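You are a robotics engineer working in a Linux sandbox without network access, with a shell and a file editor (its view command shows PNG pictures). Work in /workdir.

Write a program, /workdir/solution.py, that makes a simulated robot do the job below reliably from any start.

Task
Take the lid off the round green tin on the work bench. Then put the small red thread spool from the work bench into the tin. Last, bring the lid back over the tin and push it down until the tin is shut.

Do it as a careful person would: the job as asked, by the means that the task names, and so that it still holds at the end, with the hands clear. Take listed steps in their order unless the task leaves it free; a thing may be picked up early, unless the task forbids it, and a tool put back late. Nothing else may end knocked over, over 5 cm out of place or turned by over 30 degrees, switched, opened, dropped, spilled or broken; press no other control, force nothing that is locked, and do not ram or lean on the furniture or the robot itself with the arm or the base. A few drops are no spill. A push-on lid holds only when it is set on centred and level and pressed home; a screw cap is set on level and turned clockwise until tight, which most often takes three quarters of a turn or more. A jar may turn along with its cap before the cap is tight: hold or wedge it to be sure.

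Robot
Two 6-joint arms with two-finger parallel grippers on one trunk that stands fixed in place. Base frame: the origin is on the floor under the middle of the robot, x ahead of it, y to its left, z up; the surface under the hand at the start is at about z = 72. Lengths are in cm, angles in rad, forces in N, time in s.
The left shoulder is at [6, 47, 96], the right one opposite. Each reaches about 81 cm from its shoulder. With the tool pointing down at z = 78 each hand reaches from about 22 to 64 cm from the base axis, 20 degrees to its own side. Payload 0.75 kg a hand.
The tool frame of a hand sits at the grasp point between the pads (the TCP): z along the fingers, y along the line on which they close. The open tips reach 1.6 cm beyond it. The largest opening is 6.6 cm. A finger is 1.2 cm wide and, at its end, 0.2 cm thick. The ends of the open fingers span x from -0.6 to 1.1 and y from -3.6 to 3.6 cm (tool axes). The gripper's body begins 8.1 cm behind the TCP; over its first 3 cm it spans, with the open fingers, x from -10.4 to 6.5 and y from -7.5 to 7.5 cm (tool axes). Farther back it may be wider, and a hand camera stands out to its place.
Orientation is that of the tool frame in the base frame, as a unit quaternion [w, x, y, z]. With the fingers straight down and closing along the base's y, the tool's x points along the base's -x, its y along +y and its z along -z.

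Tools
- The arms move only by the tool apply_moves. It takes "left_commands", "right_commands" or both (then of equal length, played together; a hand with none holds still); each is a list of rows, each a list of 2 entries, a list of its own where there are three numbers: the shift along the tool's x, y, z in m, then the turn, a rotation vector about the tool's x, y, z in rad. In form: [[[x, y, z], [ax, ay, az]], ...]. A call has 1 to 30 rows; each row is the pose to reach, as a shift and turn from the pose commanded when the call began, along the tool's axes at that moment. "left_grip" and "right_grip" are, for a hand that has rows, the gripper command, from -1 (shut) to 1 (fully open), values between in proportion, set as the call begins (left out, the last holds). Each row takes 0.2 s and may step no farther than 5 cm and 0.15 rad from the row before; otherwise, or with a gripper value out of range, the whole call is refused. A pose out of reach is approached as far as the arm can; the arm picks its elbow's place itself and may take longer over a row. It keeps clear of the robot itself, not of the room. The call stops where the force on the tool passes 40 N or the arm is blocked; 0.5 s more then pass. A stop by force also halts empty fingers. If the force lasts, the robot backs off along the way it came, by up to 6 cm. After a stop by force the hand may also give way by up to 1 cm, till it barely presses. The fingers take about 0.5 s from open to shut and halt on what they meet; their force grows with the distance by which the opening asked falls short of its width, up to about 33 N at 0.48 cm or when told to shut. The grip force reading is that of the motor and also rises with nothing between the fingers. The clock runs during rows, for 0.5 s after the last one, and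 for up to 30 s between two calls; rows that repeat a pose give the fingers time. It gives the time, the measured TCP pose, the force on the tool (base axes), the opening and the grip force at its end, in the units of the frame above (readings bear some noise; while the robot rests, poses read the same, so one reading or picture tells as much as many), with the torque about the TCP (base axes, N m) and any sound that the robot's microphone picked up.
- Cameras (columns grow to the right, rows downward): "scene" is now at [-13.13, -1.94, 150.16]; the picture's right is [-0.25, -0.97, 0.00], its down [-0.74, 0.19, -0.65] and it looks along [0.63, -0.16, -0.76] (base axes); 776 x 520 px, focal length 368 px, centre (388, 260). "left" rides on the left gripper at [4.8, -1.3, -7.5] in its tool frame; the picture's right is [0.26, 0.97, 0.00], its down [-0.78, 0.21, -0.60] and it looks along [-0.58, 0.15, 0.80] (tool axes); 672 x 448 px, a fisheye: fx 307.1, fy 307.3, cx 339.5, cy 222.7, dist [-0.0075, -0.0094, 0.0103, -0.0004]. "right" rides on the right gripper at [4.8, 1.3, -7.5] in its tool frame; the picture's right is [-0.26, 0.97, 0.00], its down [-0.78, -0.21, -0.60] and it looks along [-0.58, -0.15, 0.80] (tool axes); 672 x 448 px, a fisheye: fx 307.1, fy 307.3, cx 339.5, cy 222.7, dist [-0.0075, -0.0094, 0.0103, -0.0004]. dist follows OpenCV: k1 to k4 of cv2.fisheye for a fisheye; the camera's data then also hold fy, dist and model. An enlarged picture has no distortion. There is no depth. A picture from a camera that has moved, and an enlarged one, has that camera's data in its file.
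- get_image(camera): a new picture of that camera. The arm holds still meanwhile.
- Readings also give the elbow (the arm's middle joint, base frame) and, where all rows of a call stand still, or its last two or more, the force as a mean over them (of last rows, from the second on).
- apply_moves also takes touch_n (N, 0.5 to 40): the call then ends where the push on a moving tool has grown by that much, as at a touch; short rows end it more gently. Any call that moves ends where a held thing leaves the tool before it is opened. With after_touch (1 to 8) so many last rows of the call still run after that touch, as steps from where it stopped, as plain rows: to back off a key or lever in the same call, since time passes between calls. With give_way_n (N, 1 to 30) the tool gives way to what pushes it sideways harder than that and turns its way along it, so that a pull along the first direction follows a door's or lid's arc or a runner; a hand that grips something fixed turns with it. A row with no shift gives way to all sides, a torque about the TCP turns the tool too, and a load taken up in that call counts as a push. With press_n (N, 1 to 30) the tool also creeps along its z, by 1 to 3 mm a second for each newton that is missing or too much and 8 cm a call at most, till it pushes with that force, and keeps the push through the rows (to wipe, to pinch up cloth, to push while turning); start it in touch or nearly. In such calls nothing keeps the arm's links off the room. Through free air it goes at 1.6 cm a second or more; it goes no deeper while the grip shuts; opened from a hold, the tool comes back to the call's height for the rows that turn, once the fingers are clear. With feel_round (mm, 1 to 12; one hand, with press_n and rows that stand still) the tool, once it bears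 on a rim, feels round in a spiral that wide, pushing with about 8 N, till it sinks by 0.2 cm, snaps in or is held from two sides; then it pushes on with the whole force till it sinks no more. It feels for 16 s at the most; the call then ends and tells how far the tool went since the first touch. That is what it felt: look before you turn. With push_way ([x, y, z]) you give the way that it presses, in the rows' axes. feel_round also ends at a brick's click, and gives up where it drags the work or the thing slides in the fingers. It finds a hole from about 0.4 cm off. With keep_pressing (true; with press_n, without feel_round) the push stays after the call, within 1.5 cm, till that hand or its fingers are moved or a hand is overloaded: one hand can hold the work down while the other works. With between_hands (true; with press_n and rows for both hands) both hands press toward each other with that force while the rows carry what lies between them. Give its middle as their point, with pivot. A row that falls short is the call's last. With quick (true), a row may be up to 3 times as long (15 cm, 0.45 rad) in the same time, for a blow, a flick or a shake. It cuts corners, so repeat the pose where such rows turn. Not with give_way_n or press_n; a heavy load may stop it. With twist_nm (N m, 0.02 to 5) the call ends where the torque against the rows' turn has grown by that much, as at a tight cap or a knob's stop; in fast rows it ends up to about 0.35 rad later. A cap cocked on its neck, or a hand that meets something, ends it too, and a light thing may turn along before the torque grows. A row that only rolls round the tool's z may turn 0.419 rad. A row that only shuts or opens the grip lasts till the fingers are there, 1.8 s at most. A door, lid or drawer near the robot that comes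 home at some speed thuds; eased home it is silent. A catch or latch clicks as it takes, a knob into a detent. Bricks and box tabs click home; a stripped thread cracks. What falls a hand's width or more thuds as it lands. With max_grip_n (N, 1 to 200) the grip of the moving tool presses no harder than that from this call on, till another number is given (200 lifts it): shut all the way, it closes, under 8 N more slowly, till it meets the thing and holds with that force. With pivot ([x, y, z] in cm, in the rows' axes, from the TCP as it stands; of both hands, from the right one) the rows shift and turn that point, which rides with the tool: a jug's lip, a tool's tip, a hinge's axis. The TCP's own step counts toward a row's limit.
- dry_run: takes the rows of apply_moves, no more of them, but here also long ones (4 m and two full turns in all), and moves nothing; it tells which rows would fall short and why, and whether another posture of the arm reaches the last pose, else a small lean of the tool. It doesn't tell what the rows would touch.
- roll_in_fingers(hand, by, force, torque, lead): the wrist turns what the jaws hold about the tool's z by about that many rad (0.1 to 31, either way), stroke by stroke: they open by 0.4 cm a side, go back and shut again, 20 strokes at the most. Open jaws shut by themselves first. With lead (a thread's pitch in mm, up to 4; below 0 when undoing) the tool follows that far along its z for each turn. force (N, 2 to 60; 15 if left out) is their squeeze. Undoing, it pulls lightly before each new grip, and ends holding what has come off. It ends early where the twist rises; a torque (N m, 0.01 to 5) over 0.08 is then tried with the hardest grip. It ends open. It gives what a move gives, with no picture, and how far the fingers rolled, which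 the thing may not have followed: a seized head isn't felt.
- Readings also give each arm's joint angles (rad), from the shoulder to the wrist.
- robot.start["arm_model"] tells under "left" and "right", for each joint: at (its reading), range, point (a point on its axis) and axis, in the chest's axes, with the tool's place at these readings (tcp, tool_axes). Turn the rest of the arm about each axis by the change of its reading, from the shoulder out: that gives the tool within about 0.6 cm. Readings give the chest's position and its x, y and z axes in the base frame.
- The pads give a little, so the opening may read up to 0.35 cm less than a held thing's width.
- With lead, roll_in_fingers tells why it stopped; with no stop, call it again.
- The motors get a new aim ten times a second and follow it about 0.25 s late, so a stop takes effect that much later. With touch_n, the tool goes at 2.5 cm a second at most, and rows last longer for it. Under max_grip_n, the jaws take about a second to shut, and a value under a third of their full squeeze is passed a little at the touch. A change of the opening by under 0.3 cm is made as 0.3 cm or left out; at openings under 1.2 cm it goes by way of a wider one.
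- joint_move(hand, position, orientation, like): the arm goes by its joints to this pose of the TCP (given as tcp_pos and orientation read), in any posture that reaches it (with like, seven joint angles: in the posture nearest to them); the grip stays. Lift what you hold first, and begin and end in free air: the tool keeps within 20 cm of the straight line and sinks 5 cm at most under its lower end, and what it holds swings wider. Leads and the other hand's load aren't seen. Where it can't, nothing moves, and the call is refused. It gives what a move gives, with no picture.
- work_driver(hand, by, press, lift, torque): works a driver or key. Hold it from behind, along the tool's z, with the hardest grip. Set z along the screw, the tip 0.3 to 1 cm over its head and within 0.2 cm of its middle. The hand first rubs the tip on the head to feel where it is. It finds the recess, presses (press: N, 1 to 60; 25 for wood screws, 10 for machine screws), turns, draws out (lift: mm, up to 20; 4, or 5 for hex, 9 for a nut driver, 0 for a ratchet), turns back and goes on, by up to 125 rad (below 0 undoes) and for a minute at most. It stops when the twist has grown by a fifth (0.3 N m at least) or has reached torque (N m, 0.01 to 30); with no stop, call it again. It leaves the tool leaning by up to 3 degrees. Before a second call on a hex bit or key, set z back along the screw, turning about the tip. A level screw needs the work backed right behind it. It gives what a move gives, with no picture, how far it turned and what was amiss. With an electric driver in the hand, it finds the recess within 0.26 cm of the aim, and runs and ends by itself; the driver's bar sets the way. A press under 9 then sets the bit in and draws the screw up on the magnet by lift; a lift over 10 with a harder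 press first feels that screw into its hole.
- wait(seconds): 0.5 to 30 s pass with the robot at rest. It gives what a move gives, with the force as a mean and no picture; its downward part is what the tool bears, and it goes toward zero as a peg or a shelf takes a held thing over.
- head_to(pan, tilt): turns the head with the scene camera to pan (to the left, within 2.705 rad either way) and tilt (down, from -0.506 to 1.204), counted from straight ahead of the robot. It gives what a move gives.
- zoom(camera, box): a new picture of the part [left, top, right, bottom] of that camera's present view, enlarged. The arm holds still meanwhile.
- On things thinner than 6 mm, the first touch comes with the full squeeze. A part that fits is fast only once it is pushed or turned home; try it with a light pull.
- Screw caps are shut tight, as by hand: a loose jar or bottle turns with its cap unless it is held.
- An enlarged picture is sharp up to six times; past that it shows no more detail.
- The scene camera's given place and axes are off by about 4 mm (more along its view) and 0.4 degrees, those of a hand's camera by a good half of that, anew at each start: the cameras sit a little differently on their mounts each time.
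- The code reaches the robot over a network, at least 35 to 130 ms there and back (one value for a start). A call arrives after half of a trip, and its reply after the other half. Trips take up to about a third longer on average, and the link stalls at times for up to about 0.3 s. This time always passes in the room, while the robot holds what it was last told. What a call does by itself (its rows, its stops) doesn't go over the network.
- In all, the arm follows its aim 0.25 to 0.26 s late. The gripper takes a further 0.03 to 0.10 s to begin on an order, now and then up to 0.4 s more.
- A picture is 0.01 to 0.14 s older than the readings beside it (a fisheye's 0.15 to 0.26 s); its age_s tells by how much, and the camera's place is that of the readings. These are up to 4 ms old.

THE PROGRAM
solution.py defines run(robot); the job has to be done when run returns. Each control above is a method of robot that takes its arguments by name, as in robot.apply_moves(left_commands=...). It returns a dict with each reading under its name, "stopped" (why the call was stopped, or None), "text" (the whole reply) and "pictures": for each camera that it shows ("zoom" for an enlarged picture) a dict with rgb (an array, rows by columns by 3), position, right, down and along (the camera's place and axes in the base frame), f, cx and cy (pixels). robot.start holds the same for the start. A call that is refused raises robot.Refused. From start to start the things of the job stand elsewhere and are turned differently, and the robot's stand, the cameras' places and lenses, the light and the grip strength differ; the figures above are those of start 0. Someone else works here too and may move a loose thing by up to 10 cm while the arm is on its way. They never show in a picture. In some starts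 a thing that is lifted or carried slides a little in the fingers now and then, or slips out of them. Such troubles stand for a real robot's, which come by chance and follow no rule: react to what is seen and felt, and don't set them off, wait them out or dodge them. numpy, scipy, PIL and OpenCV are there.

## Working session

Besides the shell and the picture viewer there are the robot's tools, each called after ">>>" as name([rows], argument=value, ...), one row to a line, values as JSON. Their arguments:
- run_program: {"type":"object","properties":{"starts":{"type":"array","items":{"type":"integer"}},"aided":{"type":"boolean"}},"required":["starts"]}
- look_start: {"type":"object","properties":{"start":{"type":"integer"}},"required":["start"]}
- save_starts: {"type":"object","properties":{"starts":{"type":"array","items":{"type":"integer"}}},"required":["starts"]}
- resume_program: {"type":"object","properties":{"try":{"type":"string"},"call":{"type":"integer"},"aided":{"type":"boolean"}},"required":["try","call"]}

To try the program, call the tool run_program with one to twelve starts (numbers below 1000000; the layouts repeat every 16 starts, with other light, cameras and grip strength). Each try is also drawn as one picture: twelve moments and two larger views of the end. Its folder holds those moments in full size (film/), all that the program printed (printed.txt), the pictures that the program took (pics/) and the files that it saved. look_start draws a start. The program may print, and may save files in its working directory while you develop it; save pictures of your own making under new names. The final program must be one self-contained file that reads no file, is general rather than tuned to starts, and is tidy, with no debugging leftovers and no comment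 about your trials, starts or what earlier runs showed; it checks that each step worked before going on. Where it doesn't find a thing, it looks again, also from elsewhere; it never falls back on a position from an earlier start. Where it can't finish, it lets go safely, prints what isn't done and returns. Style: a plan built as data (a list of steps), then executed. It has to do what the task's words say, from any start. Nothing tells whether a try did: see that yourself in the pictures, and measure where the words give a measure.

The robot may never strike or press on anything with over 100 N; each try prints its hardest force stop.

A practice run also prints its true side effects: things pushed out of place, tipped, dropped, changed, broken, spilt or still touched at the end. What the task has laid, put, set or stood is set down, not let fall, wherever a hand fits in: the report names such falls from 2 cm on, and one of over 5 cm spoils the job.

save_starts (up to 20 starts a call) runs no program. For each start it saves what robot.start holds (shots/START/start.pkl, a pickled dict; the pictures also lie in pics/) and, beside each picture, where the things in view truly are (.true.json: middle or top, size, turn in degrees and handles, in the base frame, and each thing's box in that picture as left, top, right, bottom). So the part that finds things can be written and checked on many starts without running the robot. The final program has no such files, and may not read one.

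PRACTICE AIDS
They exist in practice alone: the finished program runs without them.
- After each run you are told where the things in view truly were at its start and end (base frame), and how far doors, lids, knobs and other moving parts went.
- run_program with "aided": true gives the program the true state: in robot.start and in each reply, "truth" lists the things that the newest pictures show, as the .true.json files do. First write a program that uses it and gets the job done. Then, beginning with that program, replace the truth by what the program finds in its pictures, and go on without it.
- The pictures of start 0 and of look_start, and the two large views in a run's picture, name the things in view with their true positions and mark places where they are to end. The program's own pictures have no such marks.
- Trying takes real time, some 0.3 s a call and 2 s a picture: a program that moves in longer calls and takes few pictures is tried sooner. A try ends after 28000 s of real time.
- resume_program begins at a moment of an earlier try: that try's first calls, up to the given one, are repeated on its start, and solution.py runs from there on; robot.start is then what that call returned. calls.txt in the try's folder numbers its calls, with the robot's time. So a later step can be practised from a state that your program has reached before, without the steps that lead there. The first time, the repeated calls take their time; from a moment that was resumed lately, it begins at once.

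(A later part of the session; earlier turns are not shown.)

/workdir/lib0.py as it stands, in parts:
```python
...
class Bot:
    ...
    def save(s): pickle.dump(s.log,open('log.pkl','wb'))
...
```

```bash
cd /workdir && sed -n 900,1358p solution.py; awk 'length>120' solution.py
```

```text
        pose = see(arm, pose)
        if norm(hand_pose(pose)[0] - goal) > (1.3 if stage else 2.5):
            if stage:
                arm.move(goal + rot @ stages[0], rot, 6.0)
            stage = 0
        elif stage + 1 < len(stages):
            stage += 1
        else:
            return pose
    raise Setback("the hand does not get into place")


def settle(arm, target, within, carried=np.zeros(3)):
    """Bring a point, given in the tool's axes, to a target by small corrections, or just clear of what lies below."""
    for _ in range(4):
        point = arm.point(carried)
        if point[2] > target[2] and arm.read("contact_force")[2] > LIGHT_PUSH:
            arm.relax()
            point, target = arm.point(carried), at_height(target, point[2] + 0.35)
        if abs(point[2] - target[2]) > 0.3:
            arm.nudge(point, target)
        elif distances(point, target) > within:
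            arm.nudge(point, at_height(target, point[2]))


def take(arm, name, pose, widths, force):
    arm.grip(0.0, force)
    if not widths[0] < arm.read("opening") < widths[1]:
        raise Setback(f"the fingers missed the {name}")
    arm.load = Load(name, arm.in_hand(pose), (arm.pos, arm.rot))


def lower(arm, target, carried=np.zeros(3), depth=3.5):
    """Sink over a target until the hand or its load bears on something; tells whether it does.

    A short step may also fail because a joint sticks, so it takes a longer one to be sure.
    """
    step, bottom = 0.013 * arm.distance(target), arm.point(carried)[2] - depth
    while arm.point(carried)[2] > bottom:
        point = arm.point(carried)
        arm.nudge(point, at_height(target, point[2] - step), pressing=True)
        before, point = point, arm.point(carried)
        if before[2] - point[2] < 0.4 * step:
            arm.nudge(point, at_height(target, point[2]), pressing=True, sink=2.0 * step)
            if point[2] - arm.point(carried)[2] < 0.7 * step:
                return True
    return False


def let_go(arm, opening):
    arm.load = None
    arm.grip(opening)


def set_down(arm, goal, rot, opening):
    arm.move(goal + 1.2 * UP, rot, 6.0)
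    if not lower(arm, goal):
        raise Setback(f"the {arm.load.name} found nothing to rest on")
    arm.relax()
    let_go(arm, opening)


# ---------------------------------------------------------------- the lid

def on_tin(lid, tin):
    """Whether the lid lies on the tin as a shut one does."""
    return norm(lid.origin - along(tin, LID_SEAT)) < 2.5 and angle_between(lid.axis, UP) < 0.15


def lid_lean(job, arm):
    """As much lean as keeps the elbow well bent at the tin and at the lid."""
    excess = max(arm.distance(job.tin.origin), arm.distance(job.lid.origin)) - (EASY_STRETCH - 0.5)
    return float(np.arcsin(np.clip(excess / WRIST_LENGTH, 0.0, 0.48)))


def find_lid_and_tin(job):
    locate_lid(job)
    locate_tin(job)


def grip_lid(job):
    """Take the lid by its knob. If it sits on the tin, note how both stand: it has to go back just so."""
    untouched = last_sound(job) != "pop" and on_tin(job.lid, job.tin)
    if untouched or job.lid_hand is None:
        job.lid_hand = min(job.rig.arms, key=lambda arm: arm.distance(job.lid.origin) + 5.0 * (arm.side == "left"))
    arm = job.lid_hand
    lean = lid_lean(job, arm)

    def hand_pose(lid):
        rot = swing(UP, lid.axis) @ tool_axes(arm.bearing(lid.origin), lean)
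        return along(lid, KNOB_HEIGHT) - rot @ KNOB_IN_HAND, rot

    arm.grip(KNOB_OPENING)
    lid = close_in(arm, job.lid, see_lid, hand_pose, [[1.5, 0.0, -8.0], [0.0, 0.0, -2.8], [0.0, 0.0, -0.3]])
    settle(arm, along(lid, KNOB_HEIGHT), 0.2, KNOB_IN_HAND)
    job.pressed = False
    take(arm, "lid", lid, (1.5, 2.4), KNOB_GRIP)
    job.lid = see_held_lid(arm)
    if untouched:
        locate_tin(job)
        job.seat = Pose(job.lid.origin - job.tin.origin, job.lid.axis)


def see_held_lid(arm):
    lid = see_lid(arm, arm.in_room(arm.load.pose), held=True)
    if norm(along(arm.in_hand(lid), KNOB_HEIGHT) - KNOB_IN_HAND) > 1.8:
        raise Setback("the knob is not between the fingers")
    arm.load = arm.load._replace(pose=arm.in_hand(lid))
    return lid


def carry_lid(arm, target, speed=10.0):
    """Move the held lid to a pose, with the hand facing it from the shoulder."""
    lid = arm.in_room(arm.load.pose)
    rot = swing(UP, target.axis) @ turn(UP * (arm.bearing(target.origin) - arm.bearing(lid.origin))) \
        @ swing(lid.axis, UP) @ arm.rot
    arm.move(target.origin - rot @ arm.load.pose.origin, rot, speed)


def lift_lid(job):
    """Lift the lid straight up until it is well above the rim."""
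    arm = job.lid_hand
    lid = arm.in_room(arm.load.pose)
    way = lid.axis if angle_between(lid.axis, UP) < 0.1 else UP
    arm.move(arm.pos + 2.5 * way, None, 2.5)
    lowest = rings(arm.in_room(arm.load.pose), LID_SHAPE[:1], 24)[0, :, 2].min()
    arm.move(arm.pos + max(BENCH_Z + TIN_HEIGHT + 2.5 - lowest, 1.0) * way, None, 6.0)
    job.lid = see_held_lid(arm)


def lay_lid_aside(job):
    arm = job.lid_hand
    spots, room = bare_spots(job)
    apart, reach = distances(spots, job.tin.origin), distances(spots, arm.chain.shoulder)
    cramped, awkward = np.maximum(LID_RADIUS + 2.5 - room, 0.0), np.maximum(np.abs(reach - 42.0) - 9.0, 0.0)
    cost = 10.0 * cramped + 2.0 * awkward + 0.2 * apart
    cost[apart < TIN_RADIUS + LID_RADIUS + 3.5] = np.inf
    spot = spots[cost.argmin()]
    if room[cost.argmin()] < LID_RADIUS - 1.5:
        raise Setback("there is no room for the lid on the bench")
    level = job.seat.axis
    carry_lid(arm, Pose(at_height(spot, job.lid.origin[2]), level))
    lid = see_held_lid(arm)
    set_down(arm, arm.pos + spot - lid.origin, swing(lid.axis, level) @ arm.rot, KNOB_OPENING)
    park(arm)


def tin_is_open(job):
    find_lid_and_tin(job)
    return job.lid.origin[2] < BENCH_Z + 2.0 and distances(job.lid.origin, job.tin.origin) > TIN_RADIUS + LID_RADIUS - 1


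def last_sound(job):
    """What the lid was last heard to do: it comes off with a pop and goes home with a snap."""
    return next((word for word in reversed(job.rig.sounds) if word in ("pop", "snap")), None)


def seat_of_lid(job):
    """Where the lid has to go, in terms of the readings of the arm that holds it."""
    return Pose(job.tin.origin + job.seat.origin, job.seat.axis)


def hang_lid_over_tin(job):
    arm = job.lid_hand
    for slant in np.linspace(0.03, 0.058, 8):
        seat = seat_of_lid(job)
        carry_lid(arm, Pose(along(seat, 3.6), seat.axis))
        job.lid = see_held_lid(arm)
        locate_tin(job)
        seat = seat_of_lid(job)
        if distances(job.lid.origin, seat.origin) < 0.7 and angle_between(job.lid.axis, seat.axis) < slant:
            return
    raise Setback("the lid does not come to hang level over the tin")


def ease_lid_on(job):
    """Lower the lid; where its skirt rides on the rim, ease it toward its high side. Tells whether it went on."""
    arm, seat = job.lid_hand, seat_of_lid(job)
    aim = along(seat, 2.5)
    arm.nudge(job.lid.origin, aim)
    for _ in range(4):
        settle(arm, at_height(aim, arm.point(arm.load.pose.origin)[2]), 0.13, arm.load.pose.origin)
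        if not lower(arm, aim, arm.load.pose.origin, 4.5):
            break
        if last_sound(job) == "snap":
            return True
        job.lid = see_held_lid(arm)
        if job.lid.origin[2] - seat.origin[2] < 0.45 and angle_between(job.lid.axis, seat.axis) < 0.04:
            return True
        aim = job.lid.origin + 0.45 * unit(at_height(seat.axis - job.lid.axis, 0.0))
        if distances(aim, seat.origin) > 1.5:
            break
        arm.nudge(job.lid.origin, job.lid.origin + 0.25 * UP)
    return False


def set_lid_on_tin(job):
    for _ in range(3):
        lift_lid(job)
        hang_lid_over_tin(job)
        if ease_lid_on(job):
            return
    raise Setback("the lid keeps riding on the rim")


def push_lid_home(job):
    """Ease off, let go and press with the open fingertips: the least rise of a hand on the knob would undo the lid."""
    arm = job.lid_hand
    arm.press(-0.8)
    let_go(arm, KNOB_OPENING)
    for _ in range(12):
        force = arm.press(0.6)
        job.pressed |= force > FIRM_PUSH
        if force > HARDEST_PUSH or job.pressed and last_sound(job) == "snap":
            break
    park(arm)


def tin_is_shut(job):
    find_lid_and_tin(job)
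    return job.pressed and last_sound(job) == "snap" and on_tin(job.lid, job.tin)


# ---------------------------------------------------------------- the spool

WayIn = namedtuple("WayIn", "lean height short")  # the TCP's height over the floor, and how far short of the middle
Grasp = namedtuple("Grasp", "pos rot slack")  # slack: below 0 by as much as reach or room is lacking

SPOOL_STAGES = np.array([[4.0, 0.0, -11.0], [0.5, 0.0, -4.8], [0.0, 0.0, -0.3]])
CAMERA_IN_HAND = np.array([4.8, 0.0, -7.5])
MARGIN = 1.1


def hand_outline():
    """Points on the opened fingers, the camera and the underside of the gripper's body, in the tool's axes."""
    z = np.arange(1.6, -8.1, -0.8)
    stations = [-6.0, -4.0, 0.0, 1.6]
    edges = np.interp(z, stations, [-1.4, -1.2, -0.3, 0.0]), np.interp(z, stations, [3.5, 2.7, 1.4, 1.0])
    y = SPOOL_OPENING / 2 + np.interp(z, stations, [2.0, 1.5, 0.6, 0.3])
    fingers = [np.column_stack([x, side * y, z]) for x in edges for side in (-1, 1)]
    camera = np.mgrid[3.8:5.9, -2.5:2.6, -6.5:-6.0].reshape(3, -1).T
    body = np.mgrid[-10.5:6.6, -7.5:7.6, -8.1:-8.0].reshape(3, -1).T
    return np.vstack([*fingers, camera, body])


def room_to_spare(points, tin):
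    """By how much more than a safe margin some points keep off the tin's wall."""
    above = np.maximum(points[..., 2] - tin.origin[2] - TIN_HEIGHT, 0.0)
    return float(np.hypot(distances(points, tin.origin) - TIN_RADIUS, above).min()) - MARGIN


def upright(spool):
    return abs(spool.axis[2]) > 0.7


def foot_of(spool):
    return spool.origin - (SPOOL_HEIGHT / 2 if upright(spool) else SPOOL_RADIUS) * UP


def pose_in_tin(arm, tin, way):
    heading = arm.bearing(tin.origin)
    back = -np.array([np.cos(heading), np.sin(heading), 0.0])
    return along(tin, TIN_FLOOR + way.height) + way.short * back, tool_axes(heading, way.lean)


def grasp_of_spool(arm, spool, tin, way):
    """As near to facing the spool from the shoulder as its lie allows, with the tin out of the hand's way and view."""
    bearing = arm.bearing(spool.origin)
    rolls = np.radians(np.arange(-90, 91, 15))
    if not upright(spool):
        rolls = (np.arctan2(spool.axis[1], spool.axis[0]) - bearing) % np.pi - np.array([np.pi, 0.0])
        rolls = rolls[np.abs(rolls) < 2.0]
    choices = []
    for roll in rolls:
        rot = tool_axes(bearing + roll, way.lean)
        pos = foot_of(spool) + way.height * UP - at_height(rot @ KNOB_IN_HAND, 0.0)
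        swept = pos + (hand_outline() + SPOOL_STAGES[:, None]) @ rot.T
        sight = np.linspace(spool.origin, pos + rot @ (SPOOL_STAGES[0] + CAMERA_IN_HAND), 60)
        room = min(room_to_spare(swept, tin), room_to_spare(sight, tin), 0.7)
        reach = min(FULL_STRETCH + 1 - arm.stretch(pos, rot), 0.0)
        choices.append((room + reach - 0.5 * abs(roll), Grasp(pos, rot, min(2.0 * room, reach))))
    return max(choices, key=lambda choice: choice[0])[1]


def way_into_tin(arm, tin, spool):
    """The best way for this hand to take the spool and set it on the tin's floor, with its slack and its ease."""
    def merit(way):
        pos, rot = pose_in_tin(arm, tin, way)
        taking = arm.stretch(foot_of(spool) + way.height * UP, tool_axes(arm.bearing(spool.origin), way.lean))
        reach = FULL_STRETCH - max(arm.stretch(pos, rot), taking)
        room = room_to_spare(pos + hand_outline() @ rot.T, tin)
        return min(reach, room, 0.0), 0.3 * min(reach, 3.0) + min(room, 1.0) - 0.6 * way.height - way.lean

    heights = (3.1, 3.7, 4.3) if upright(spool) else (2.4, 2.8)
    best = max((WayIn(lean, height, short) for lean in np.arange(0.1, 0.41, 0.05) for height in heights
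                for short in np.arange(0.0, 4.6, 0.75)), key=merit)
    slack, ease = merit(best)
    return (min(slack, grasp_of_spool(arm, spool, tin, best).slack), ease), best


def grip_spool(job, arm, way):
    """Take the spool as planned from the head's view; the hand's own view leads it there."""
    grasp = grasp_of_spool(arm, job.spool, job.tin, way)

    def hand_pose(spool):
        if distances(spool.origin, job.spool.origin) > 4.0 or upright(spool) != upright(job.spool):
            raise Setback("the spool has moved")
        return grasp.pos + spool.origin - job.spool.origin, grasp.rot

    arm.grip(SPOOL_OPENING)
    spool = close_in(arm, job.spool, see_spool, hand_pose, SPOOL_STAGES)
    settle(arm, hand_pose(spool)[0], 0.2)
    take(arm, "spool", spool, (1.15, 3.2), SPOOL_GRIP)


def choose_spool_hand(job):
    """Look afresh and choose the hand for the spool; tells by how much even that hand lacks reach or room."""
    locate_tin(job)
    locate_spool(job)
    (slack, _), job.way, job.spool_hand = max(((*way_into_tin(arm, job.tin, job.spool), arm) for arm in job.rig.arms),
                                              key=lambda choice: choice[0])
    return -slack


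def pick_up_spool(job):
    """Take the spool with a hand that also reaches into the tin; if none does, the other brings it nearer first."""
    if choose_spool_hand(job) > 0.0:
        taker, giver = sorted(job.rig.arms, key=lambda arm: arm.distance(job.tin.origin))
        pass_spool_on(job, giver, taker)
        if choose_spool_hand(job) > MARGIN:
            raise Setback("neither hand reaches both the spool and the tin's floor")
    grip_spool(job, job.spool_hand, job.way)


def pass_spool_on(job, arm, other):
    """Set the spool down on bare wood where both hands reach it, if this hand can take it."""
    spots, room = bare_spots(job, job.spool)
    reach = np.maximum(distances(spots, arm.chain.shoulder), distances(spots, other.chain.shoulder))
    apart = distances(spots, job.tin.origin) - TIN_RADIUS
    spot = spots[np.argmin(np.maximum(reach, EASY_STRETCH) + 2.0 * np.maximum(6.5 - room, 0.0)
                           + np.maximum(7.0 - apart, 0.0) + 0.05 * distances(spots, job.spool.origin))]
    excess = max(arm.distance(spot), arm.distance(job.spool.origin)) - EASY_STRETCH
    way = WayIn(float(np.arcsin(np.clip(excess / WRIST_LENGTH, 0.1, 0.4))), 3.1 if upright(job.spool) else 2.4, 0.0)
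    if grasp_of_spool(arm, job.spool, job.tin, way).slack < -MARGIN:
        return
    grip_spool(job, arm, way)
    goal, height = at_height(spot, arm.pos[2]), BENCH_Z + TIN_HEIGHT + 2.0 + way.height
    rot = tool_axes(arm.bearing(spot) if upright(job.spool) else other.bearing(spot) + np.pi, way.lean)
    lift_to(arm, height, 7.0)
    arm.move(at_height(spot, height), rot, 9.0)
    set_down(arm, goal, rot, SPOOL_OPENING)
    park(arm)


def set_spool_in_tin(job):
    arm, way = job.spool_hand, job.way
    over = TIN_HEIGHT + 2.0

    def hand_pose(tin):
        pos, rot = pose_in_tin(arm, tin, way)
        return pos + over * UP, rot

    lift_to(arm, arm.pos[2] + over, 7.0)
    tin = close_in(arm, job.tin, lambda arm, _: see_tin(job, arm), hand_pose, [[8.0, 0.0, -2.0], [0.0, 0.0, 0.0]])
    goal, rot = pose_in_tin(arm, tin, way)
    set_down(arm, goal, rot, SPOOL_OPENING - 0.8)
    park(arm)


def spool_is_in_tin(job):
    locate_tin(job)
    if find_spool(job.rig.enlarged(job.tin.origin, 42.0), job.tin.origin, TIN_RADIUS - 1.0, 0.02, 0.01).score > 0.4:
        return True
    locate_spool(job)
    return distances(job.spool.origin, job.tin.origin) < TIN_RADIUS - 1.0


def spool_is_not_outside(job):
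    """With the tin shut, make sure that nobody has meanwhile put the spool back on the bench."""
    return find_spool(job.rig.enlarged(job.tin.origin, 70.0), job.tin.origin, 25.0, 0.02, 0.01).score < 0.6


# ---------------------------------------------------------------- the plan

Step = namedtuple("Step", "aim moves check tries back", defaults=[0])  # back: how many steps a failure undoes
TROUBLES = (Setback, ValueError, cv2.error)  # the last two: a fit that breaks down on a senseless picture


def look_round(job):
    for arm in job.rig.arms:
        park(arm)
    job.rig.turn_head(0.0)
    find_lid_and_tin(job)


def things_are_found(job):
    return job.lid is not None and job.tin is not None


PLAN = [
    Step("find the tin and its lid", [look_round], things_are_found, tries=2),
    Step("take the lid off the tin", [locate_lid, grip_lid, lift_lid, lay_lid_aside], tin_is_open, tries=8),
    Step("put the spool into the tin", [pick_up_spool, set_spool_in_tin], spool_is_in_tin, tries=8),
    Step("shut the tin", [locate_lid, grip_lid, set_lid_on_tin, push_lid_home], tin_is_shut, tries=8),
    Step("see that the spool has stayed inside", [], spool_is_not_outside, tries=2, back=3),
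]


def clear_hands(job):
    """Put back what a hand still holds, open it and draw it away."""
    for arm in job.rig.arms:
        try:
            if arm.load is not None:
                pos, rot = arm.load.origin
                height = max(arm.pos[2], pos[2] + 3.0, SAFE_Z - 4.0)
                lift_to(arm, height, 5.0)
                arm.move(at_height(pos, height), rot)
                arm.move(pos + 1.2 * UP, rot, 6.0)
                lower(arm, pos)
                arm.relax()
        except Setback as setback:
            print(f"While putting it back: {setback}.")
        try:
            if arm.read("opening") < KNOB_OPENING - 0.5:
                let_go(arm, KNOB_OPENING)
            park(arm)
        except Setback as setback:
            print(f"While drawing back: {setback}.")


def attempt(job, step):
    """Make the moves of a step, clear the hands if one fails, and tell whether its aim is reached."""
    try:
        for move in step.moves:
            move(job)
    except TROUBLES as setback:
        print(f"Trying to {step.aim}: {setback}.")
        clear_hands(job)
    try:
        return step.check(job)
    except TROUBLES as setback:
        print(f"Checking on the step to {step.aim}: {setback}.")
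        return False


def run(robot):
    job, failures, index = Job(robot), [0] * len(PLAN), 0
    while index < len(PLAN):
        step = PLAN[index]
        if attempt(job, step):
            index += 1
            continue
        failures[index] += 1
        if failures[index] == step.tries or job.vain_searches >= 3:
            clear_hands(job)
            print("Not done: " + "; ".join(later.aim for later in PLAN[index:]) + ".")
            return
        index -= step.back
    print("Done: the spool is in the tin and the tin is shut.")
```

```bash
cd /workdir && cp solution.py sol_v034.py && rm -rf src_v034 && cp -r src src_v034 && grep -n "truth\|open(\|dbg" solution.py; cat show.sh; ls runs | tail -5
```

```text
1047:def tin_is_open(job):
#!/bin/bash
sed -E 's/ ld \[[^]]*\]//;s/np.float64//g; s/([0-9]\.[0-9][0-9])[0-9]+/\1/g; s/ +/ /g; s/\[ /[/g; s/ \]/]/g' | cut -c1-${1:-190}
033_start124
033_start125
033_start126
033_start127
033_start128
```

>>> run_program(starts=[300,301,302,303,304,305,306,307,308,309,310,311])

```text
start 300: the program ran to its end; ended at 173 s after 136 calls; force stops 0; side effects: none; picture: runs/034_start300/film.png
truly, at the start (base frame, cm): biscuit tin middle [41.6, -6.5, 76.2], turned -94.0 degrees; thread spool middle [44.8, 22.0, 74.1], turned -17.0 degrees; lid middle [41.6, -6.5, 80.8], turned -94.0 degrees; long wound shuttle middle [57.8, 15.3, 72.7], turned -93.0 degrees; weaving comb middle [65.7, 12.0, 72.5], turned -101.0 degrees; kitchen scale middle [63.2, -26.2, 72.9], turned -94.0 degrees
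truly, at the end (base frame, cm): biscuit tin middle [41.4, -6.6, 76.2], turned -94.0 degrees; thread spool middle [41.2, -5.8, 74.5], turned -53.0 degrees; kitchen scale tare button middle [54.2, -31.1, 73.9], slid to -0.0 (shut 0.0, open 0.2); lid middle [41.4, -6.6, 80.8], turned -94.0 degrees
truly, parts that move: kitchen scale tare button slides from 0 (shut) to 2 (open) mm: -0 at the start, -0 to -0 on the way, -0 at the end; top left pedestal drawer slides from 0 (shut) to 425 (open) mm: 0 at the start, 0 to 0 on the way, 0 at the end; second left pedestal drawer slides from 0 (shut) to 425 (open) mm: 0 at the start, 0 to 0 on the way, 0 at the end
Trying to put the spool into the tin: the spool has moved.
Done: the spool is in the tin and the tin is shut.

start 301: the program ran to its end; ended at 122 s after 100 calls; force stops 0; side effects: none; picture: runs/034_start301/film.png
truly, at the start (base frame, cm): biscuit tin middle [40.1, -6.5, 76.2], turned -95.0 degrees; thread spool middle [42.6, 9.5, 74.1], turned -115.0 degrees; lid middle [40.1, -6.5, 80.8], turned -95.0 degrees; long wound shuttle middle [56.4, 15.3, 72.7], turned -93.0 degrees; weaving comb middle [64.3, 11.9, 72.5], turned -102.0 degrees; kitchen scale tare button middle [52.5, -31.1, 73.9], slid to -0.0 (shut 0.0, open 0.2)
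truly, at the end (base frame, cm): biscuit tin middle [40.0, -6.7, 76.2], turned -95.0 degrees; thread spool middle [39.5, -5.4, 74.5], turned -127.0 degrees; kitchen scale tare button middle [52.5, -31.1, 73.9], slid to -0.0 (shut 0.0, open 0.2); lid middle [40.0, -6.7, 80.8], turned -92.0 degrees
truly, parts that move: kitchen scale tare button slides from 0 (shut) to 2 (open) mm: -0 at the start, -0 to -0 on the way, -0 at the end; top left pedestal drawer slides from 0 (shut) to 425 (open) mm: 0 at the start, 0 to 0 on the way, 0 at the end
Done: the spool is in the tin and the tin is shut.

start 302: the program ran to its end; ended at 156 s after 123 calls; force stops 0; side effects: none; picture: runs/034_start302/film.png
truly, at the start (base frame, cm): biscuit tin middle [46.5, -7.9, 76.2], turned -84.0 degrees; thread spool middle [46.0, 16.6, 74.1], turned 153.0 degrees; lid middle [46.5, -7.9, 80.8], turned -84.0 degrees; long wound shuttle middle [58.5, 16.5, 72.7], turned -82.0 degrees; kitchen scale tare button middle [63.4, -29.7, 73.9], slid to -0.0 (shut 0.0, open 0.2)
truly, at the end (base frame, cm): biscuit tin middle [46.5, -8.0, 76.2], turned -84.0 degrees; thread spool middle [46.1, -7.9, 74.5], turned 121.0 degrees; lid middle [46.5, -8.0, 80.8], turned -84.0 degrees
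truly, parts that move: kitchen scale tare button slides from 0 (shut) to 2 (open) mm: -0 at the start, -0 to -0 on the way, -0 at the end; top left pedestal drawer slides from 0 (shut) to 425 (open) mm: 0 at the start, 0 to 0 on the way, 0 at the end; top right pedestal drawer slides from 0 (shut) to 425 (open) mm: 0 at the start, 0 to 0 on the way, 0 at the end; second right pedestal drawer slides from 0 (shut) to 425 (open) mm: 0 at the start, 0 to 0 on the way, 0 at the end; second left pedestal drawer slides from 0 (shut) to 425 (open) mm: 0 at the start, 0 to 0 on the way, 0 at the end
Done: the spool is in the tin and the tin is shut.

start 303: the program ran to its end; ended at 122 s after 97 calls; force stops 0; side effects: none; picture: runs/034_start303/film.png
truly, at the start (base frame, cm): biscuit tin middle [38.6, -4.3, 76.2], turned -89.0 degrees; thread spool middle [29.2, 20.4, 74.1], turned 28.0 degrees; lid middle [38.6, -4.3, 80.8], turned -89.0 degrees; long wound shuttle middle [52.5, 19.1, 72.7], turned -87.0 degrees
truly, at the end (base frame, cm): biscuit tin middle [38.6, -4.2, 76.2], turned -89.0 degrees; thread spool middle [38.2, -3.1, 74.5], turned 17.0 degrees; kitchen scale tare button middle [53.6, -27.4, 73.9], slid to -0.0 (shut 0.0, open 0.2); lid middle [38.6, -4.2, 80.8], turned -87.0 degrees; threading hook middle [59.5, 39.2, 72.4], turned -77.0 degrees; long wound shuttle middle [52.5, 19.1, 72.7], turned -87.0 degrees
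truly, parts that move: kitchen scale tare button slides from 0 (shut) to 2 (open) mm: -0 at the start, -0 to -0 on the way, -0 at the end
Done: the spool is in the tin and the tin is shut.

start 304: the program ran to its end; ended at 115 s after 96 calls; force stops 0; side effects: none; picture: runs/034_start304/film.png
truly, at the start (base frame, cm): biscuit tin middle [38.2, 0.7, 76.2], turned -90.0 degrees; thread spool middle [46.4, 23.2, 74.1], turned 87.0 degrees; lid middle [38.2, 0.7, 80.8], turned -90.0 degrees; kitchen scale tare button middle [52.7, -22.7, 73.9], slid to -0.0 (shut 0.0, open 0.2); long wound shuttle middle [52.5, 23.8, 72.7], turned -88.0 degrees; kitchen scale middle [61.3, -17.1, 72.9], turned -90.0 degrees; weaving comb middle [60.7, 21.1, 72.5], turned -97.0 degrees
truly, at the end (base frame, cm): biscuit tin middle [38.1, 0.7, 76.2], turned -89.0 degrees; thread spool middle [37.4, 1.3, 74.5], turned 63.0 degrees; kitchen scale tare button middle [52.7, -22.7, 73.9], slid to -0.0 (shut 0.0, open 0.2); long wound shuttle middle [52.5, 23.8, 72.7], turned -88.0 degrees; threading hook middle [59.9, 43.7, 72.4], turned -78.0 degrees
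truly, parts that move: kitchen scale tare button slides from 0 (shut) to 2 (open) mm: -0 at the start, -0 to -0 on the way, -0 at the end
Done: the spool is in the tin and the tin is shut.

start 305: the program ran to its end; ended at 152 s after 119 calls; force stops 0; side effects: none; picture: runs/034_start305/film.png
truly, at the start (base frame, cm): biscuit tin middle [46.4, -10.2, 76.2], turned -83.0 degrees; thread spool middle [46.2, 10.1, 74.1], turned 159.0 degrees; lid middle [46.4, -10.2, 80.8], turned -83.0 degrees; long wound shuttle middle [58.0, 14.4, 72.7], turned -82.0 degrees; weaving comb middle [66.4, 12.7, 72.5], turned -90.0 degrees
truly, at the end (base frame, cm): biscuit tin middle [46.2, -10.5, 76.2], turned -83.0 degrees; thread spool middle [45.8, -10.5, 74.5], turned 126.0 degrees; lid middle [46.2, -10.5, 80.8], turned -83.0 degrees
truly, parts that move: kitchen scale tare button slides from 0 (shut) to 2 (open) mm: -0 at the start, -0 to -0 on the way, -0 at the end; top left pedestal drawer slides from 0 (shut) to 425 (open) mm: 0 at the start, 0 to 0 on the way, 0 at the end; top right pedestal drawer slides from 0 (shut) to 425 (open) mm: 0 at the start, 0 to 0 on the way, 0 at the end; second right pedestal drawer slides from 0 (shut) to 425 (open) mm: 0 at the start, 0 to 0 on the way, 0 at the end; second left pedestal drawer slides from 0 (shut) to 425 (open) mm: 0 at the start, 0 to 0 on the way, 0 at the end
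Done: the spool is in the tin and the tin is shut.

start 306: the program ran to its end; ended at 118 s after 99 calls; force stops 0; side effects: none; picture: runs/034_start306/film.png
truly, at the start (base frame, cm): biscuit tin middle [39.5, -7.6, 76.2], turned -94.0 degrees; thread spool middle [27.9, 10.6, 74.1], turned -32.0 degrees; lid middle [39.5, -7.6, 80.8], turned -94.0 degrees; long wound shuttle middle [55.5, 14.4, 72.7], turned -92.0 degrees; kitchen scale tare button middle [52.3, -32.0, 73.9], slid to -0.0 (shut 0.0, open 0.2); weaving comb middle [63.4, 11.1, 72.5], turned -101.0 degrees; kitchen scale middle [61.3, -27.1, 72.9], turned -94.0 degrees
truly, at the end (base frame, cm): biscuit tin middle [39.6, -7.7, 76.2], turned -93.0 degrees; thread spool middle [45.2, -7.7, 74.5], turned -63.0 degrees; kitchen scale tare button middle [52.3, -32.0, 73.9], slid to -0.0 (shut 0.0, open 0.2); lid middle [39.6, -7.7, 80.8], turned -92.0 degrees
truly, parts that move: kitchen scale tare button slides from 0 (shut) to 2 (open) mm: -0 at the start, -0 to -0 on the way, -0 at the end; top left pedestal drawer slides from 0 (shut) to 425 (open) mm: 0 at the start, 0 to 0 on the way, 0 at the end
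Done: the spool is in the tin and the tin is shut.

start 307: the program ran to its end; ended at 121 s after 99 calls; force stops 0; side effects: none; picture: runs/034_start307/film.png
truly, at the start (base frame, cm): biscuit tin middle [43.5, -0.8, 76.2], turned -84.0 degrees; thread spool middle [45.8, 16.1, 74.1], turned 55.0 degrees; lid middle [43.5, -0.8, 80.8], turned -84.0 degrees
truly, at the end (base frame, cm): biscuit tin middle [43.5, -0.7, 76.2], turned -84.0 degrees; thread spool middle [42.7, -0.1, 74.5], turned 41.0 degrees; long wound shuttle middle [55.3, 23.6, 72.7], turned -82.0 degrees
truly, parts that move: kitchen scale tare button slides from 0 (shut) to 2 (open) mm: -0 at the start, -0 to -0 on the way, -0 at the end; top left pedestal drawer slides from 0 (shut) to 425 (open) mm: 0 at the start, 0 to 0 on the way, 0 at the end; second left pedestal drawer slides from 0 (shut) to 425 (open) mm: 0 at the start, 0 to 0 on the way, 0 at the end; top right pedestal drawer slides from 0 (shut) to 425 (open) mm: 0 at the start, 0 to 0 on the way, 0 at the end; second right pedestal drawer slides from 0 (shut) to 425 (open) mm: 0 at the start, 0 to 0 on the way, 0 at the end
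Done: the spool is in the tin and the tin is shut.

start 308: the program ran to its end; ended at 126 s after 110 calls; force stops 0; side effects: none; picture: runs/034_start308/film.png
truly, at the start (base frame, cm): biscuit tin middle [40.8, -3.4, 76.2], turned -85.0 degrees; thread spool middle [38.0, 33.0, 74.1], turned 18.0 degrees; lid middle [40.8, -3.4, 80.8], turned -85.0 degrees; long wound shuttle middle [53.4, 20.7, 72.7], turned -84.0 degrees
truly, at the end (base frame, cm): biscuit tin middle [40.6, -3.5, 76.2], turned -85.0 degrees; thread spool middle [40.7, -3.4, 74.5], turned -5.0 degrees; kitchen scale tare button middle [57.1, -25.7, 73.9], slid to -0.0 (shut 0.0, open 0.2); long wound shuttle middle [53.4, 20.7, 72.7], turned -84.0 degrees; lid middle [40.6, -3.5, 80.8], turned -84.0 degrees; threading hook middle [59.3, 41.1, 72.4], turned -73.0 degrees
truly, parts that move: kitchen scale tare button slides from 0 (shut) to 2 (open) mm: -0 at the start, -0 to -0 on the way, -0 at the end; top left pedestal drawer slides from 0 (shut) to 425 (open) mm: 0 at the start, 0 to 0 on the way, 0 at the end; top right pedestal drawer slides from 0 (shut) to 425 (open) mm: 0 at the start, 0 to 0 on the way, 0 at the end; second right pedestal drawer slides from 0 (shut) to 425 (open) mm: 0 at the start, 0 to 0 on the way, 0 at the end
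Trying to put the spool into the tin: the hand's camera does not show the spool.
Done: the spool is in the tin and the tin is shut.

start 309: the program ran to its end; ended at 119 s after 98 calls; force stops 0; side effects: none; picture: runs/034_start309/film.png
truly, at the start (base frame, cm): biscuit tin middle [40.8, -3.9, 76.2], turned -87.0 degrees; thread spool middle [46.3, 19.4, 74.1], turned 44.0 degrees; long wound shuttle middle [53.9, 19.9, 72.7], turned -85.0 degrees; lid middle [40.8, -3.9, 80.8], turned -87.0 degrees; weaving comb middle [62.2, 17.7, 72.5], turned -94.0 degrees; threading hook middle [60.2, 40.2, 72.4], turned -75.0 degrees; pick-up stick middle [69.5, 22.2, 72.2], turned -89.0 degrees; warp stick middle [75.1, 22.1, 72.1], turned -86.0 degrees; warp stick middle [78.2, 21.7, 72.1], turned -87.0 degrees
truly, at the end (base frame, cm): biscuit tin middle [40.9, -3.8, 76.2], turned -87.0 degrees; thread spool middle [40.1, -3.0, 74.5], turned 26.0 degrees; kitchen scale tare button middle [56.5, -26.5, 73.9], slid to -0.0 (shut 0.0, open 0.2); lid middle [40.9, -3.8, 80.8], turned -88.0 degrees; threading hook middle [60.2, 40.2, 72.4], turned -75.0 degrees; long wound shuttle middle [53.9, 19.9, 72.7], turned -85.0 degrees
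truly, parts that move: kitchen scale tare button slides from 0 (shut) to 2 (open) mm: -0 at the start, -0 to -0 on the way, -0 at the end; top left pedestal drawer slides from 0 (shut) to 425 (open) mm: 0 at the start, 0 to 0 on the way, 0 at the end; top right pedestal drawer slides from 0 (shut) to 425 (open) mm: 0 at the start, 0 to 0 on the way, 0 at the end; second right pedestal drawer slides from 0 (shut) to 425 (open) mm: 0 at the start, 0 to 0 on the way, 0 at the end
Done: the spool is in the tin and the tin is shut.

start 310: the program ran to its end; ended at 340 s after 289 calls; force stops 0; side effects: none; picture: runs/034_start310/film.png
truly, at the start (base frame, cm): biscuit tin middle [39.5, -7.4, 76.2], turned -87.0 degrees; thread spool middle [35.7, 19.2, 74.1], turned 26.0 degrees; lid middle [39.5, -7.4, 80.8], turned -87.0 degrees; long wound shuttle middle [52.9, 16.3, 72.7], turned -86.0 degrees; weaving comb middle [61.2, 14.0, 72.5], turned -94.0 degrees
truly, at the end (base frame, cm): biscuit tin middle [39.5, -7.5, 76.2], turned -87.0 degrees; thread spool middle [30.8, 6.1, 74.1], turned 10.0 degrees; lid middle [39.1, -30.8, 73.7], turned -110.0 degrees; kitchen scale tare button middle [55.0, -30.2, 73.9], slid to -0.0 (shut 0.0, open 0.2); threading hook middle [59.4, 36.5, 72.4], turned -75.0 degrees
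truly, parts that move: kitchen scale tare button slides from 0 (shut) to 2 (open) mm: -0 at the start, -0 to -0 on the way, -0 at the end; top right pedestal drawer slides from 0 (shut) to 425 (open) mm: 0 at the start, 0 to 0 on the way, 0 at the end; second left pedestal drawer slides from 0 (shut) to 425 (open) mm: 0 at the start, 0 to 0 on the way, 0 at the end
Trying to put the spool into the tin: the hand does not get into place.
Trying to put the spool into the tin: the fingers missed the spool.
Trying to put the spool into the tin: the hand does not get into place.
Trying to put the spool into the tin: the hand does not get into place.
Trying to put the spool into the tin: the hand does not get into place.
Trying to put the spool into the tin: the hand does not get into place.
Trying to put the spool into the tin: the hand does not get into place.
Trying to put the spool into the tin: the hand does not get into place.
Not done: put the spool into the tin; shut the tin; see that the spool has stayed inside.

start 311: the program ran to its end; ended at 154 s after 124 calls; force stops 0; side effects: none; picture: runs/034_start311/film.png
truly, at the start (base frame, cm): biscuit tin middle [46.3, -7.1, 76.2], turned -91.0 degrees; thread spool middle [36.6, 19.6, 74.1], turned 5.0 degrees; lid middle [46.3, -7.1, 80.8], turned -91.0 degrees; kitchen scale tare button middle [60.2, -30.9, 73.9], slid to -0.0 (shut 0.0, open 0.2); kitchen scale middle [68.9, -25.6, 72.9], turned -91.0 degrees; long wound shuttle middle [61.4, 15.5, 72.7], turned -90.0 degrees
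truly, at the end (base frame, cm): biscuit tin middle [46.0, -7.4, 76.2], turned -91.0 degrees; thread spool middle [51.6, -8.6, 74.5], turned 11.0 degrees; lid middle [46.0, -7.4, 80.8], turned -91.0 degrees; kitchen scale tare button middle [60.2, -30.9, 73.9], slid to -0.0 (shut 0.0, open 0.2)
truly, parts that move: kitchen scale tare button slides from 0 (shut) to 2 (open) mm: -0 at the start, -0 to -0 on the way, -0 at the end; top left pedestal drawer slides from 0 (shut) to 425 (open) mm: 0 at the start, 0 to 0 on the way, 0 at the end; second left pedestal drawer slides from 0 (shut) to 425 (open) mm: 0 at the start, 0 to 0 on the way, 0 at the end; top right pedestal drawer slides from 0 (shut) to 425 (open) mm: 0 at the start, 0 to 0 on the way, 0 at the end; second right pedestal drawer slides from 0 (shut) to 425 (open) mm: 0 at the start, 0 to 0 on the way, 0 at the end
Done: the spool is in the tin and the tin is shut.
```

View /workdir/runs/034_start310/film.png

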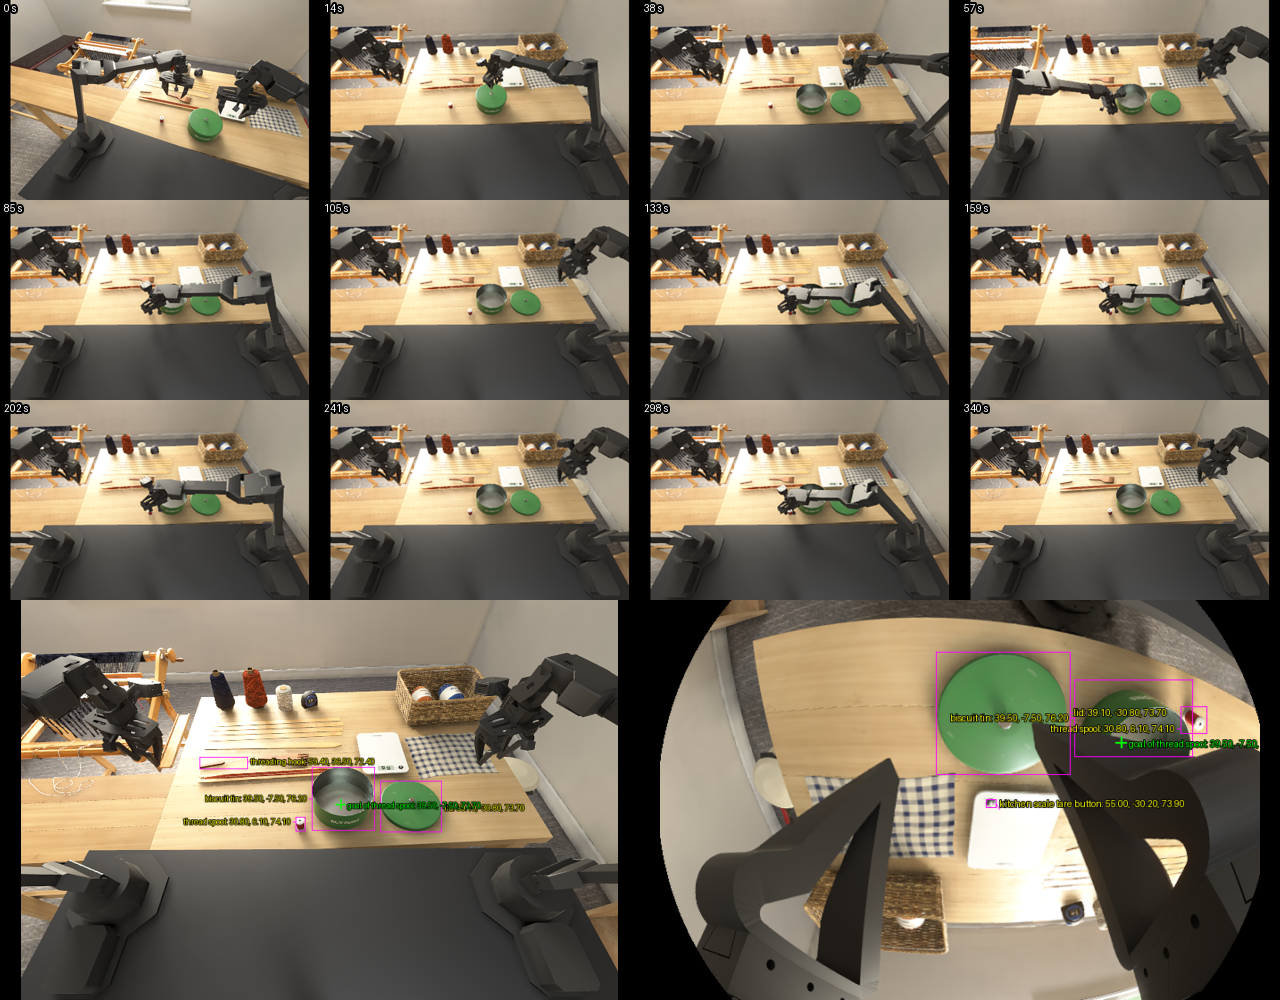

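```bash
cd /workdir/runs/034_start310 && ls; ls pics | head -150 | tr '\n' ' '; echo; cut -c1-160 calls.txt | sed -n 30,130p; cat /workdir/src/x_dbg.py; cat /tmp/lib.py
```

```text
calls.txt
film
film.png
pics
printed.txt
solution.py
000_left.json 000_left.png 000_right.json 000_right.png 000_scene.json 000_scene.png 005_scene.json 005_scene.png 006_zoom.json 006_zoom.png 007_zoom.json 007_zoom.png 008_zoom.json 008_zoom.png 009_zoom.json 009_zoom.png 013_right.json 013_right.png 015_right.json 015_right.png 017_right.json 017_right.png 019_right.json 019_right.png 021_zoom.json 021_zoom.png 024_right.json 024_right.png 025_zoom.json 025_zoom.png 028_right.json 028_right.png 040_zoom.json 040_zoom.png 041_zoom.json 041_zoom.png 042_zoom.json 042_zoom.png 043_zoom.json 043_zoom.png 044_zoom.json 044_zoom.png 048_left.json 048_left.png 050_left.json 050_left.png 052_left.json 052_left.png 069_zoom.json 069_zoom.png 070_zoom.json 070_zoom.png 074_right.json 074_right.png 076_right.json 076_right.png 078_right.json 078_right.png 082_right.json 082_right.png 084_right.json 084_right.png 086_right.json 086_right.png 090_right.json 090_right.png 092_right.json 092_right.png 094_right.json 094_right.png 098_zoom.json 098_zoom.png 099_zoom.json 099_zoom.png 100_zoom.json 100_zoom.png 101_zoom.json 101_zoom.png 102_zoom.json 102_zoom.png 107_right.json 107_right.png 109_right.json 109_right.png 111_right.json 111_right.png 115_right.json 115_right.png 117_right.json 117_right.png 119_right.json 119_right.png 123_right.json 123_right.png 125_right.json 125_right.png 127_right.json 127_right.png 135_zoom.json 135_zoom.png 136_zoom.json 136_zoom.png 137_zoom.json 137_zoom.png 138_zoom.json 138_zoom.png 139_zoom.json 139_zoom.png 143_right.json 143_right.png 145_right.json 145_right.png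 147_right.json 147_right.png 150_right.json 150_right.png 153_right.json 153_right.png 156_right.json 156_right.png 158_right.json 158_right.png 160_right.json 160_right.png 164_right.json 164_right.png 166_zoom.json 166_zoom.png 167_zoom.json 167_zoom.png 168_zoom.json 168_zoom.png 169_zoom.json 169_zoom.png 170_zoom.json 170_zoom.png 174_right.json 174_right.png 176_right.json 176_right.png 178_right.json 178_right.png 181_right.json 181_right.png 183_right.json 183_right.png 186_right.json 186_right.png 189_right.json 189_right.png 
30 33.7 s apply_moves
31 35.3 s apply_moves
32 37.6 s apply_moves
33 40.0 s apply_moves
34 40.1 s zoom
35 40.2 s zoom
36 40.3 s zoom
37 40.4 s zoom
38 40.5 s zoom
39 42.2 s apply_moves
40 45.1 s apply_moves
41 45.2 s get_image
42 47.2 s apply_moves
43 47.2 s get_image
44 48.6 s apply_moves
45 48.6 s get_image
46 51.0 s apply_moves
47 53.2 s apply_moves
48 55.3 s apply_moves
49 57.5 s apply_moves
50 58.8 s apply_moves
51 60.1 s apply_moves
52 61.2 s apply_moves
53 62.4 s apply_moves
54 63.5 s apply_moves
55 65.5 s apply_moves
56 67.9 s apply_moves
57 71.9 s apply_moves
58 72.0 s zoom
59 72.0 s zoom
60 74.3 s apply_moves
61 79.1 s apply_moves
62 79.2 s get_image
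63 80.9 s apply_moves
64 81.0 s get_image
65 82.4 s apply_moves
66 82.5 s get_image
67 85.0 s apply_moves
68 86.2 s apply_moves
69 86.2 s get_image
70 88.2 s apply_moves
71 88.3 s get_image
72 89.9 s apply_moves
73 89.9 s get_image
74 92.5 s apply_moves
75 93.7 s apply_moves
76 93.8 s get_image
77 95.8 s apply_moves
78 95.8 s get_image
79 97.4 s apply_moves
80 97.5 s get_image
81 100.1 s apply_moves
82 104.8 s apply_moves
83 104.9 s zoom
84 104.9 s zoom
85 105.0 s zoom
86 105.3 s zoom
87 105.4 s zoom
88 107.0 s apply_moves
89 111.8 s apply_moves
90 111.8 s get_image
91 113.6 s apply_moves
92 113.7 s get_image
93 114.8 s apply_moves
94 114.9 s get_image
95 117.5 s apply_moves
96 118.6 s apply_moves
97 118.7 s get_image
98 120.7 s apply_moves
99 120.7 s get_image
100 122.3 s apply_moves
101 122.3 s get_image
102 124.9 s apply_moves
103 126.0 s apply_moves
104 126.1 s get_image
105 128.1 s apply_moves
106 128.1 s get_image
107 129.5 s apply_moves
108 129.5 s get_image
109 130.7 s apply_moves
110 133.5 s apply_moves
111 135.0 s apply_moves
112 137.0 s apply_moves
113 142.0 s apply_moves
114 142.0 s zoom
115 142.1 s zoom
116 142.2 s zoom
117 142.5 s zoom
118 142.6 s zoom
119 145.0 s apply_moves
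120 149.8 s apply_moves
121 149.8 s get_image
122 151.6 s apply_moves
123 151.7 s get_image
124 152.8 s apply_moves
125 152.9 s get_image
126 155.5 s apply_moves
127 156.7 s apply_moves
128 156.7 s get_image
129 158.7 s apply_moves
130 158.8 s get_image


import time as _time
np.set_printoptions(precision=2,suppress=True,linewidth=250)
_TR={}
_print=print
def _log(*a):
    with open('dbg.txt','a') as f: _print(*a,file=f)
def print(*a):
    _print(*a); _log('!!',*a)
def _tr():
    o=[]
    for n,k,dz in (('lid','L',1.68),('biscuit tin','T',4.2),('thread spool','S',0)):
        if n in _TR: o.append(f"{k}{np.array(_TR[n]['centre'])-[0,0,dz]}/{_TR[n].get('tilt')}")
    return ' '.join(o)
_call=Rig.call
def call(self,name,**a):
    r=_call(self,name,**a)
    if 'truth' in r:
        for t in r['truth']: _TR[t['name']]=t
    self.n=getattr(self,'n',0)+1
    if name=='apply_moves':
        import json
        with open('calls.jsonl','a') as f: _print(json.dumps(dict(n=self.n,a=a,r={k:v for k,v in r.items() if k.startswith(('left','right','stopped'))}),default=lambda x:np.asarray(x).tolist()),file=f)
    self.extra=[l for l in r['text'].split('\n') if not l.startswith(('t:','left_','right_','chest','head p','right joints','left joints','taken'))] if name=='apply_moves' else []
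    return r
Rig.call=call
def _show(arm,tag,*x):
    L=arm.rig.state
    _log('   ',arm.rig.n,tag,arm.side[0],'t',L['t'],'p',arm.pos,*x,'F',arm.read('contact_force').round().astype(int),'ld',(arm.lead*1000).round().astype(int),'o',arm.read('opening'),*[e.replace('the commanded pose is now the measured one','') for e in arm.rig.extra],_tr())
def _wrapm(name):
    f=getattr(Arm,name)
    def g(self,*a,**k):
        if name=='nudge': c=self.rot.T@(a[0]-self.pos)
        try: return f(self,*a,**k)
        finally:
            x=['e',self.pos-a[0]] if name=='move' else ['e',self.pos+self.rot@c-a[1]] if name=='nudge' else []
            _show(self,name,*x)
    setattr(Arm,name,g)
for _n in ('move','nudge','relax','grip','press'): _wrapm(_n)
def _ps(p): return 'None' if p is None else f"{p.origin} tilt {np.degrees(p.axis[:2])}"
def _wrapf(name):
    f=globals()[name]
    def g(*a,**k):
        g.depth[0]+=1; t0=_time.time()
        try: r=f(*a,**k)
        finally: g.depth[0]-=1
        if g.depth[0]==0: _log('  *',name,'hand' if a[0].dist is not None else 'scene',round(r.score,2),_ps(r.pose),'%.1fs'%(_time.time()-t0))
        return r
    g.depth=_D
    globals()[name]=g
_D=[0]
for _n in ('find_lid','find_tin','fit_tin','find_spool','fit_spool'): _wrapf(_n)
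def _wraps(f):
    def g(job):
        _log('==',f.__name__); r=f(job)
        if r is not None: _log('== ->',r)
        return r
    return g
PLAN=[s._replace(moves=[_wraps(m) for m in s.moves],check=_wraps(s.check)) for s in PLAN]
_w=way_into_tin
def way_into_tin(*a):
    r=_w(*a); _log('  way',a[0].side,r); return r
import json as _json
_play=Arm.play
def play(self,start,path,pressing):
    lead0=self.lead.copy(); import inspect; who=[f.function for f in inspect.stack(0)[1:5]]
    try: return _play(self,start,path,pressing)
    finally:
        with open('joints.txt','a') as f: _print(_json.dumps(dict(n=self.rig.n,side=self.side,who=who,pressing=pressing,q0=start.tolist(),goal=path[-1].tolist(),q1=self.joints.tolist(),lead0=lead0.tolist(),lead1=self.lead.tolist())),file=f)
Arm.play=play
for _n in ('hang_lid_over_tin','ease_lid_on','pass_spool_on'): globals()[_n]=(lambda f:(lambda *a:(_log('--',f.__name__),f(*a))[1]))(globals()[_n])
_shl=see_held_lid
def see_held_lid(arm):
    r=_shl(arm); _log('  knob in hand',along(arm.load.pose,KNOB_HEIGHT),'cam',arm.camera_error); return r
import re,glob,json,numpy as np,types,os,cv2
from PIL import Image
np.set_printoptions(precision=2,suppress=True,linewidth=200)
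def load():
    m=types.ModuleType('m'); exec(''.join(open('/workdir/src/'+f+'.py').read() for f in 'a_head b_view c1_green c2_spool d_arm e_look f_steps g_plan'.split()),m.__dict__); return m
m=load()
def view(f):
    d=json.load(open(f[:-4]+'.json')); d['rgb']=np.array(Image.open(f).convert('RGB')); return m.View(d)
```

```bash
cd /workdir/runs/034_start310 && python3 -c "
from PIL import Image
fs=['074','076','078','082','084','086']
ims=[Image.open(f'pics/{f}_right.png').convert('RGB') for f in fs]
w,h=ims[0].size
M=Image.new('RGB',(3*w,2*h))
for i,im in enumerate(ims): M.paste(im,((i%3)*w,(i//3)*h))
M.save('/tmp/m.png')"
```

```text
(no output)
```

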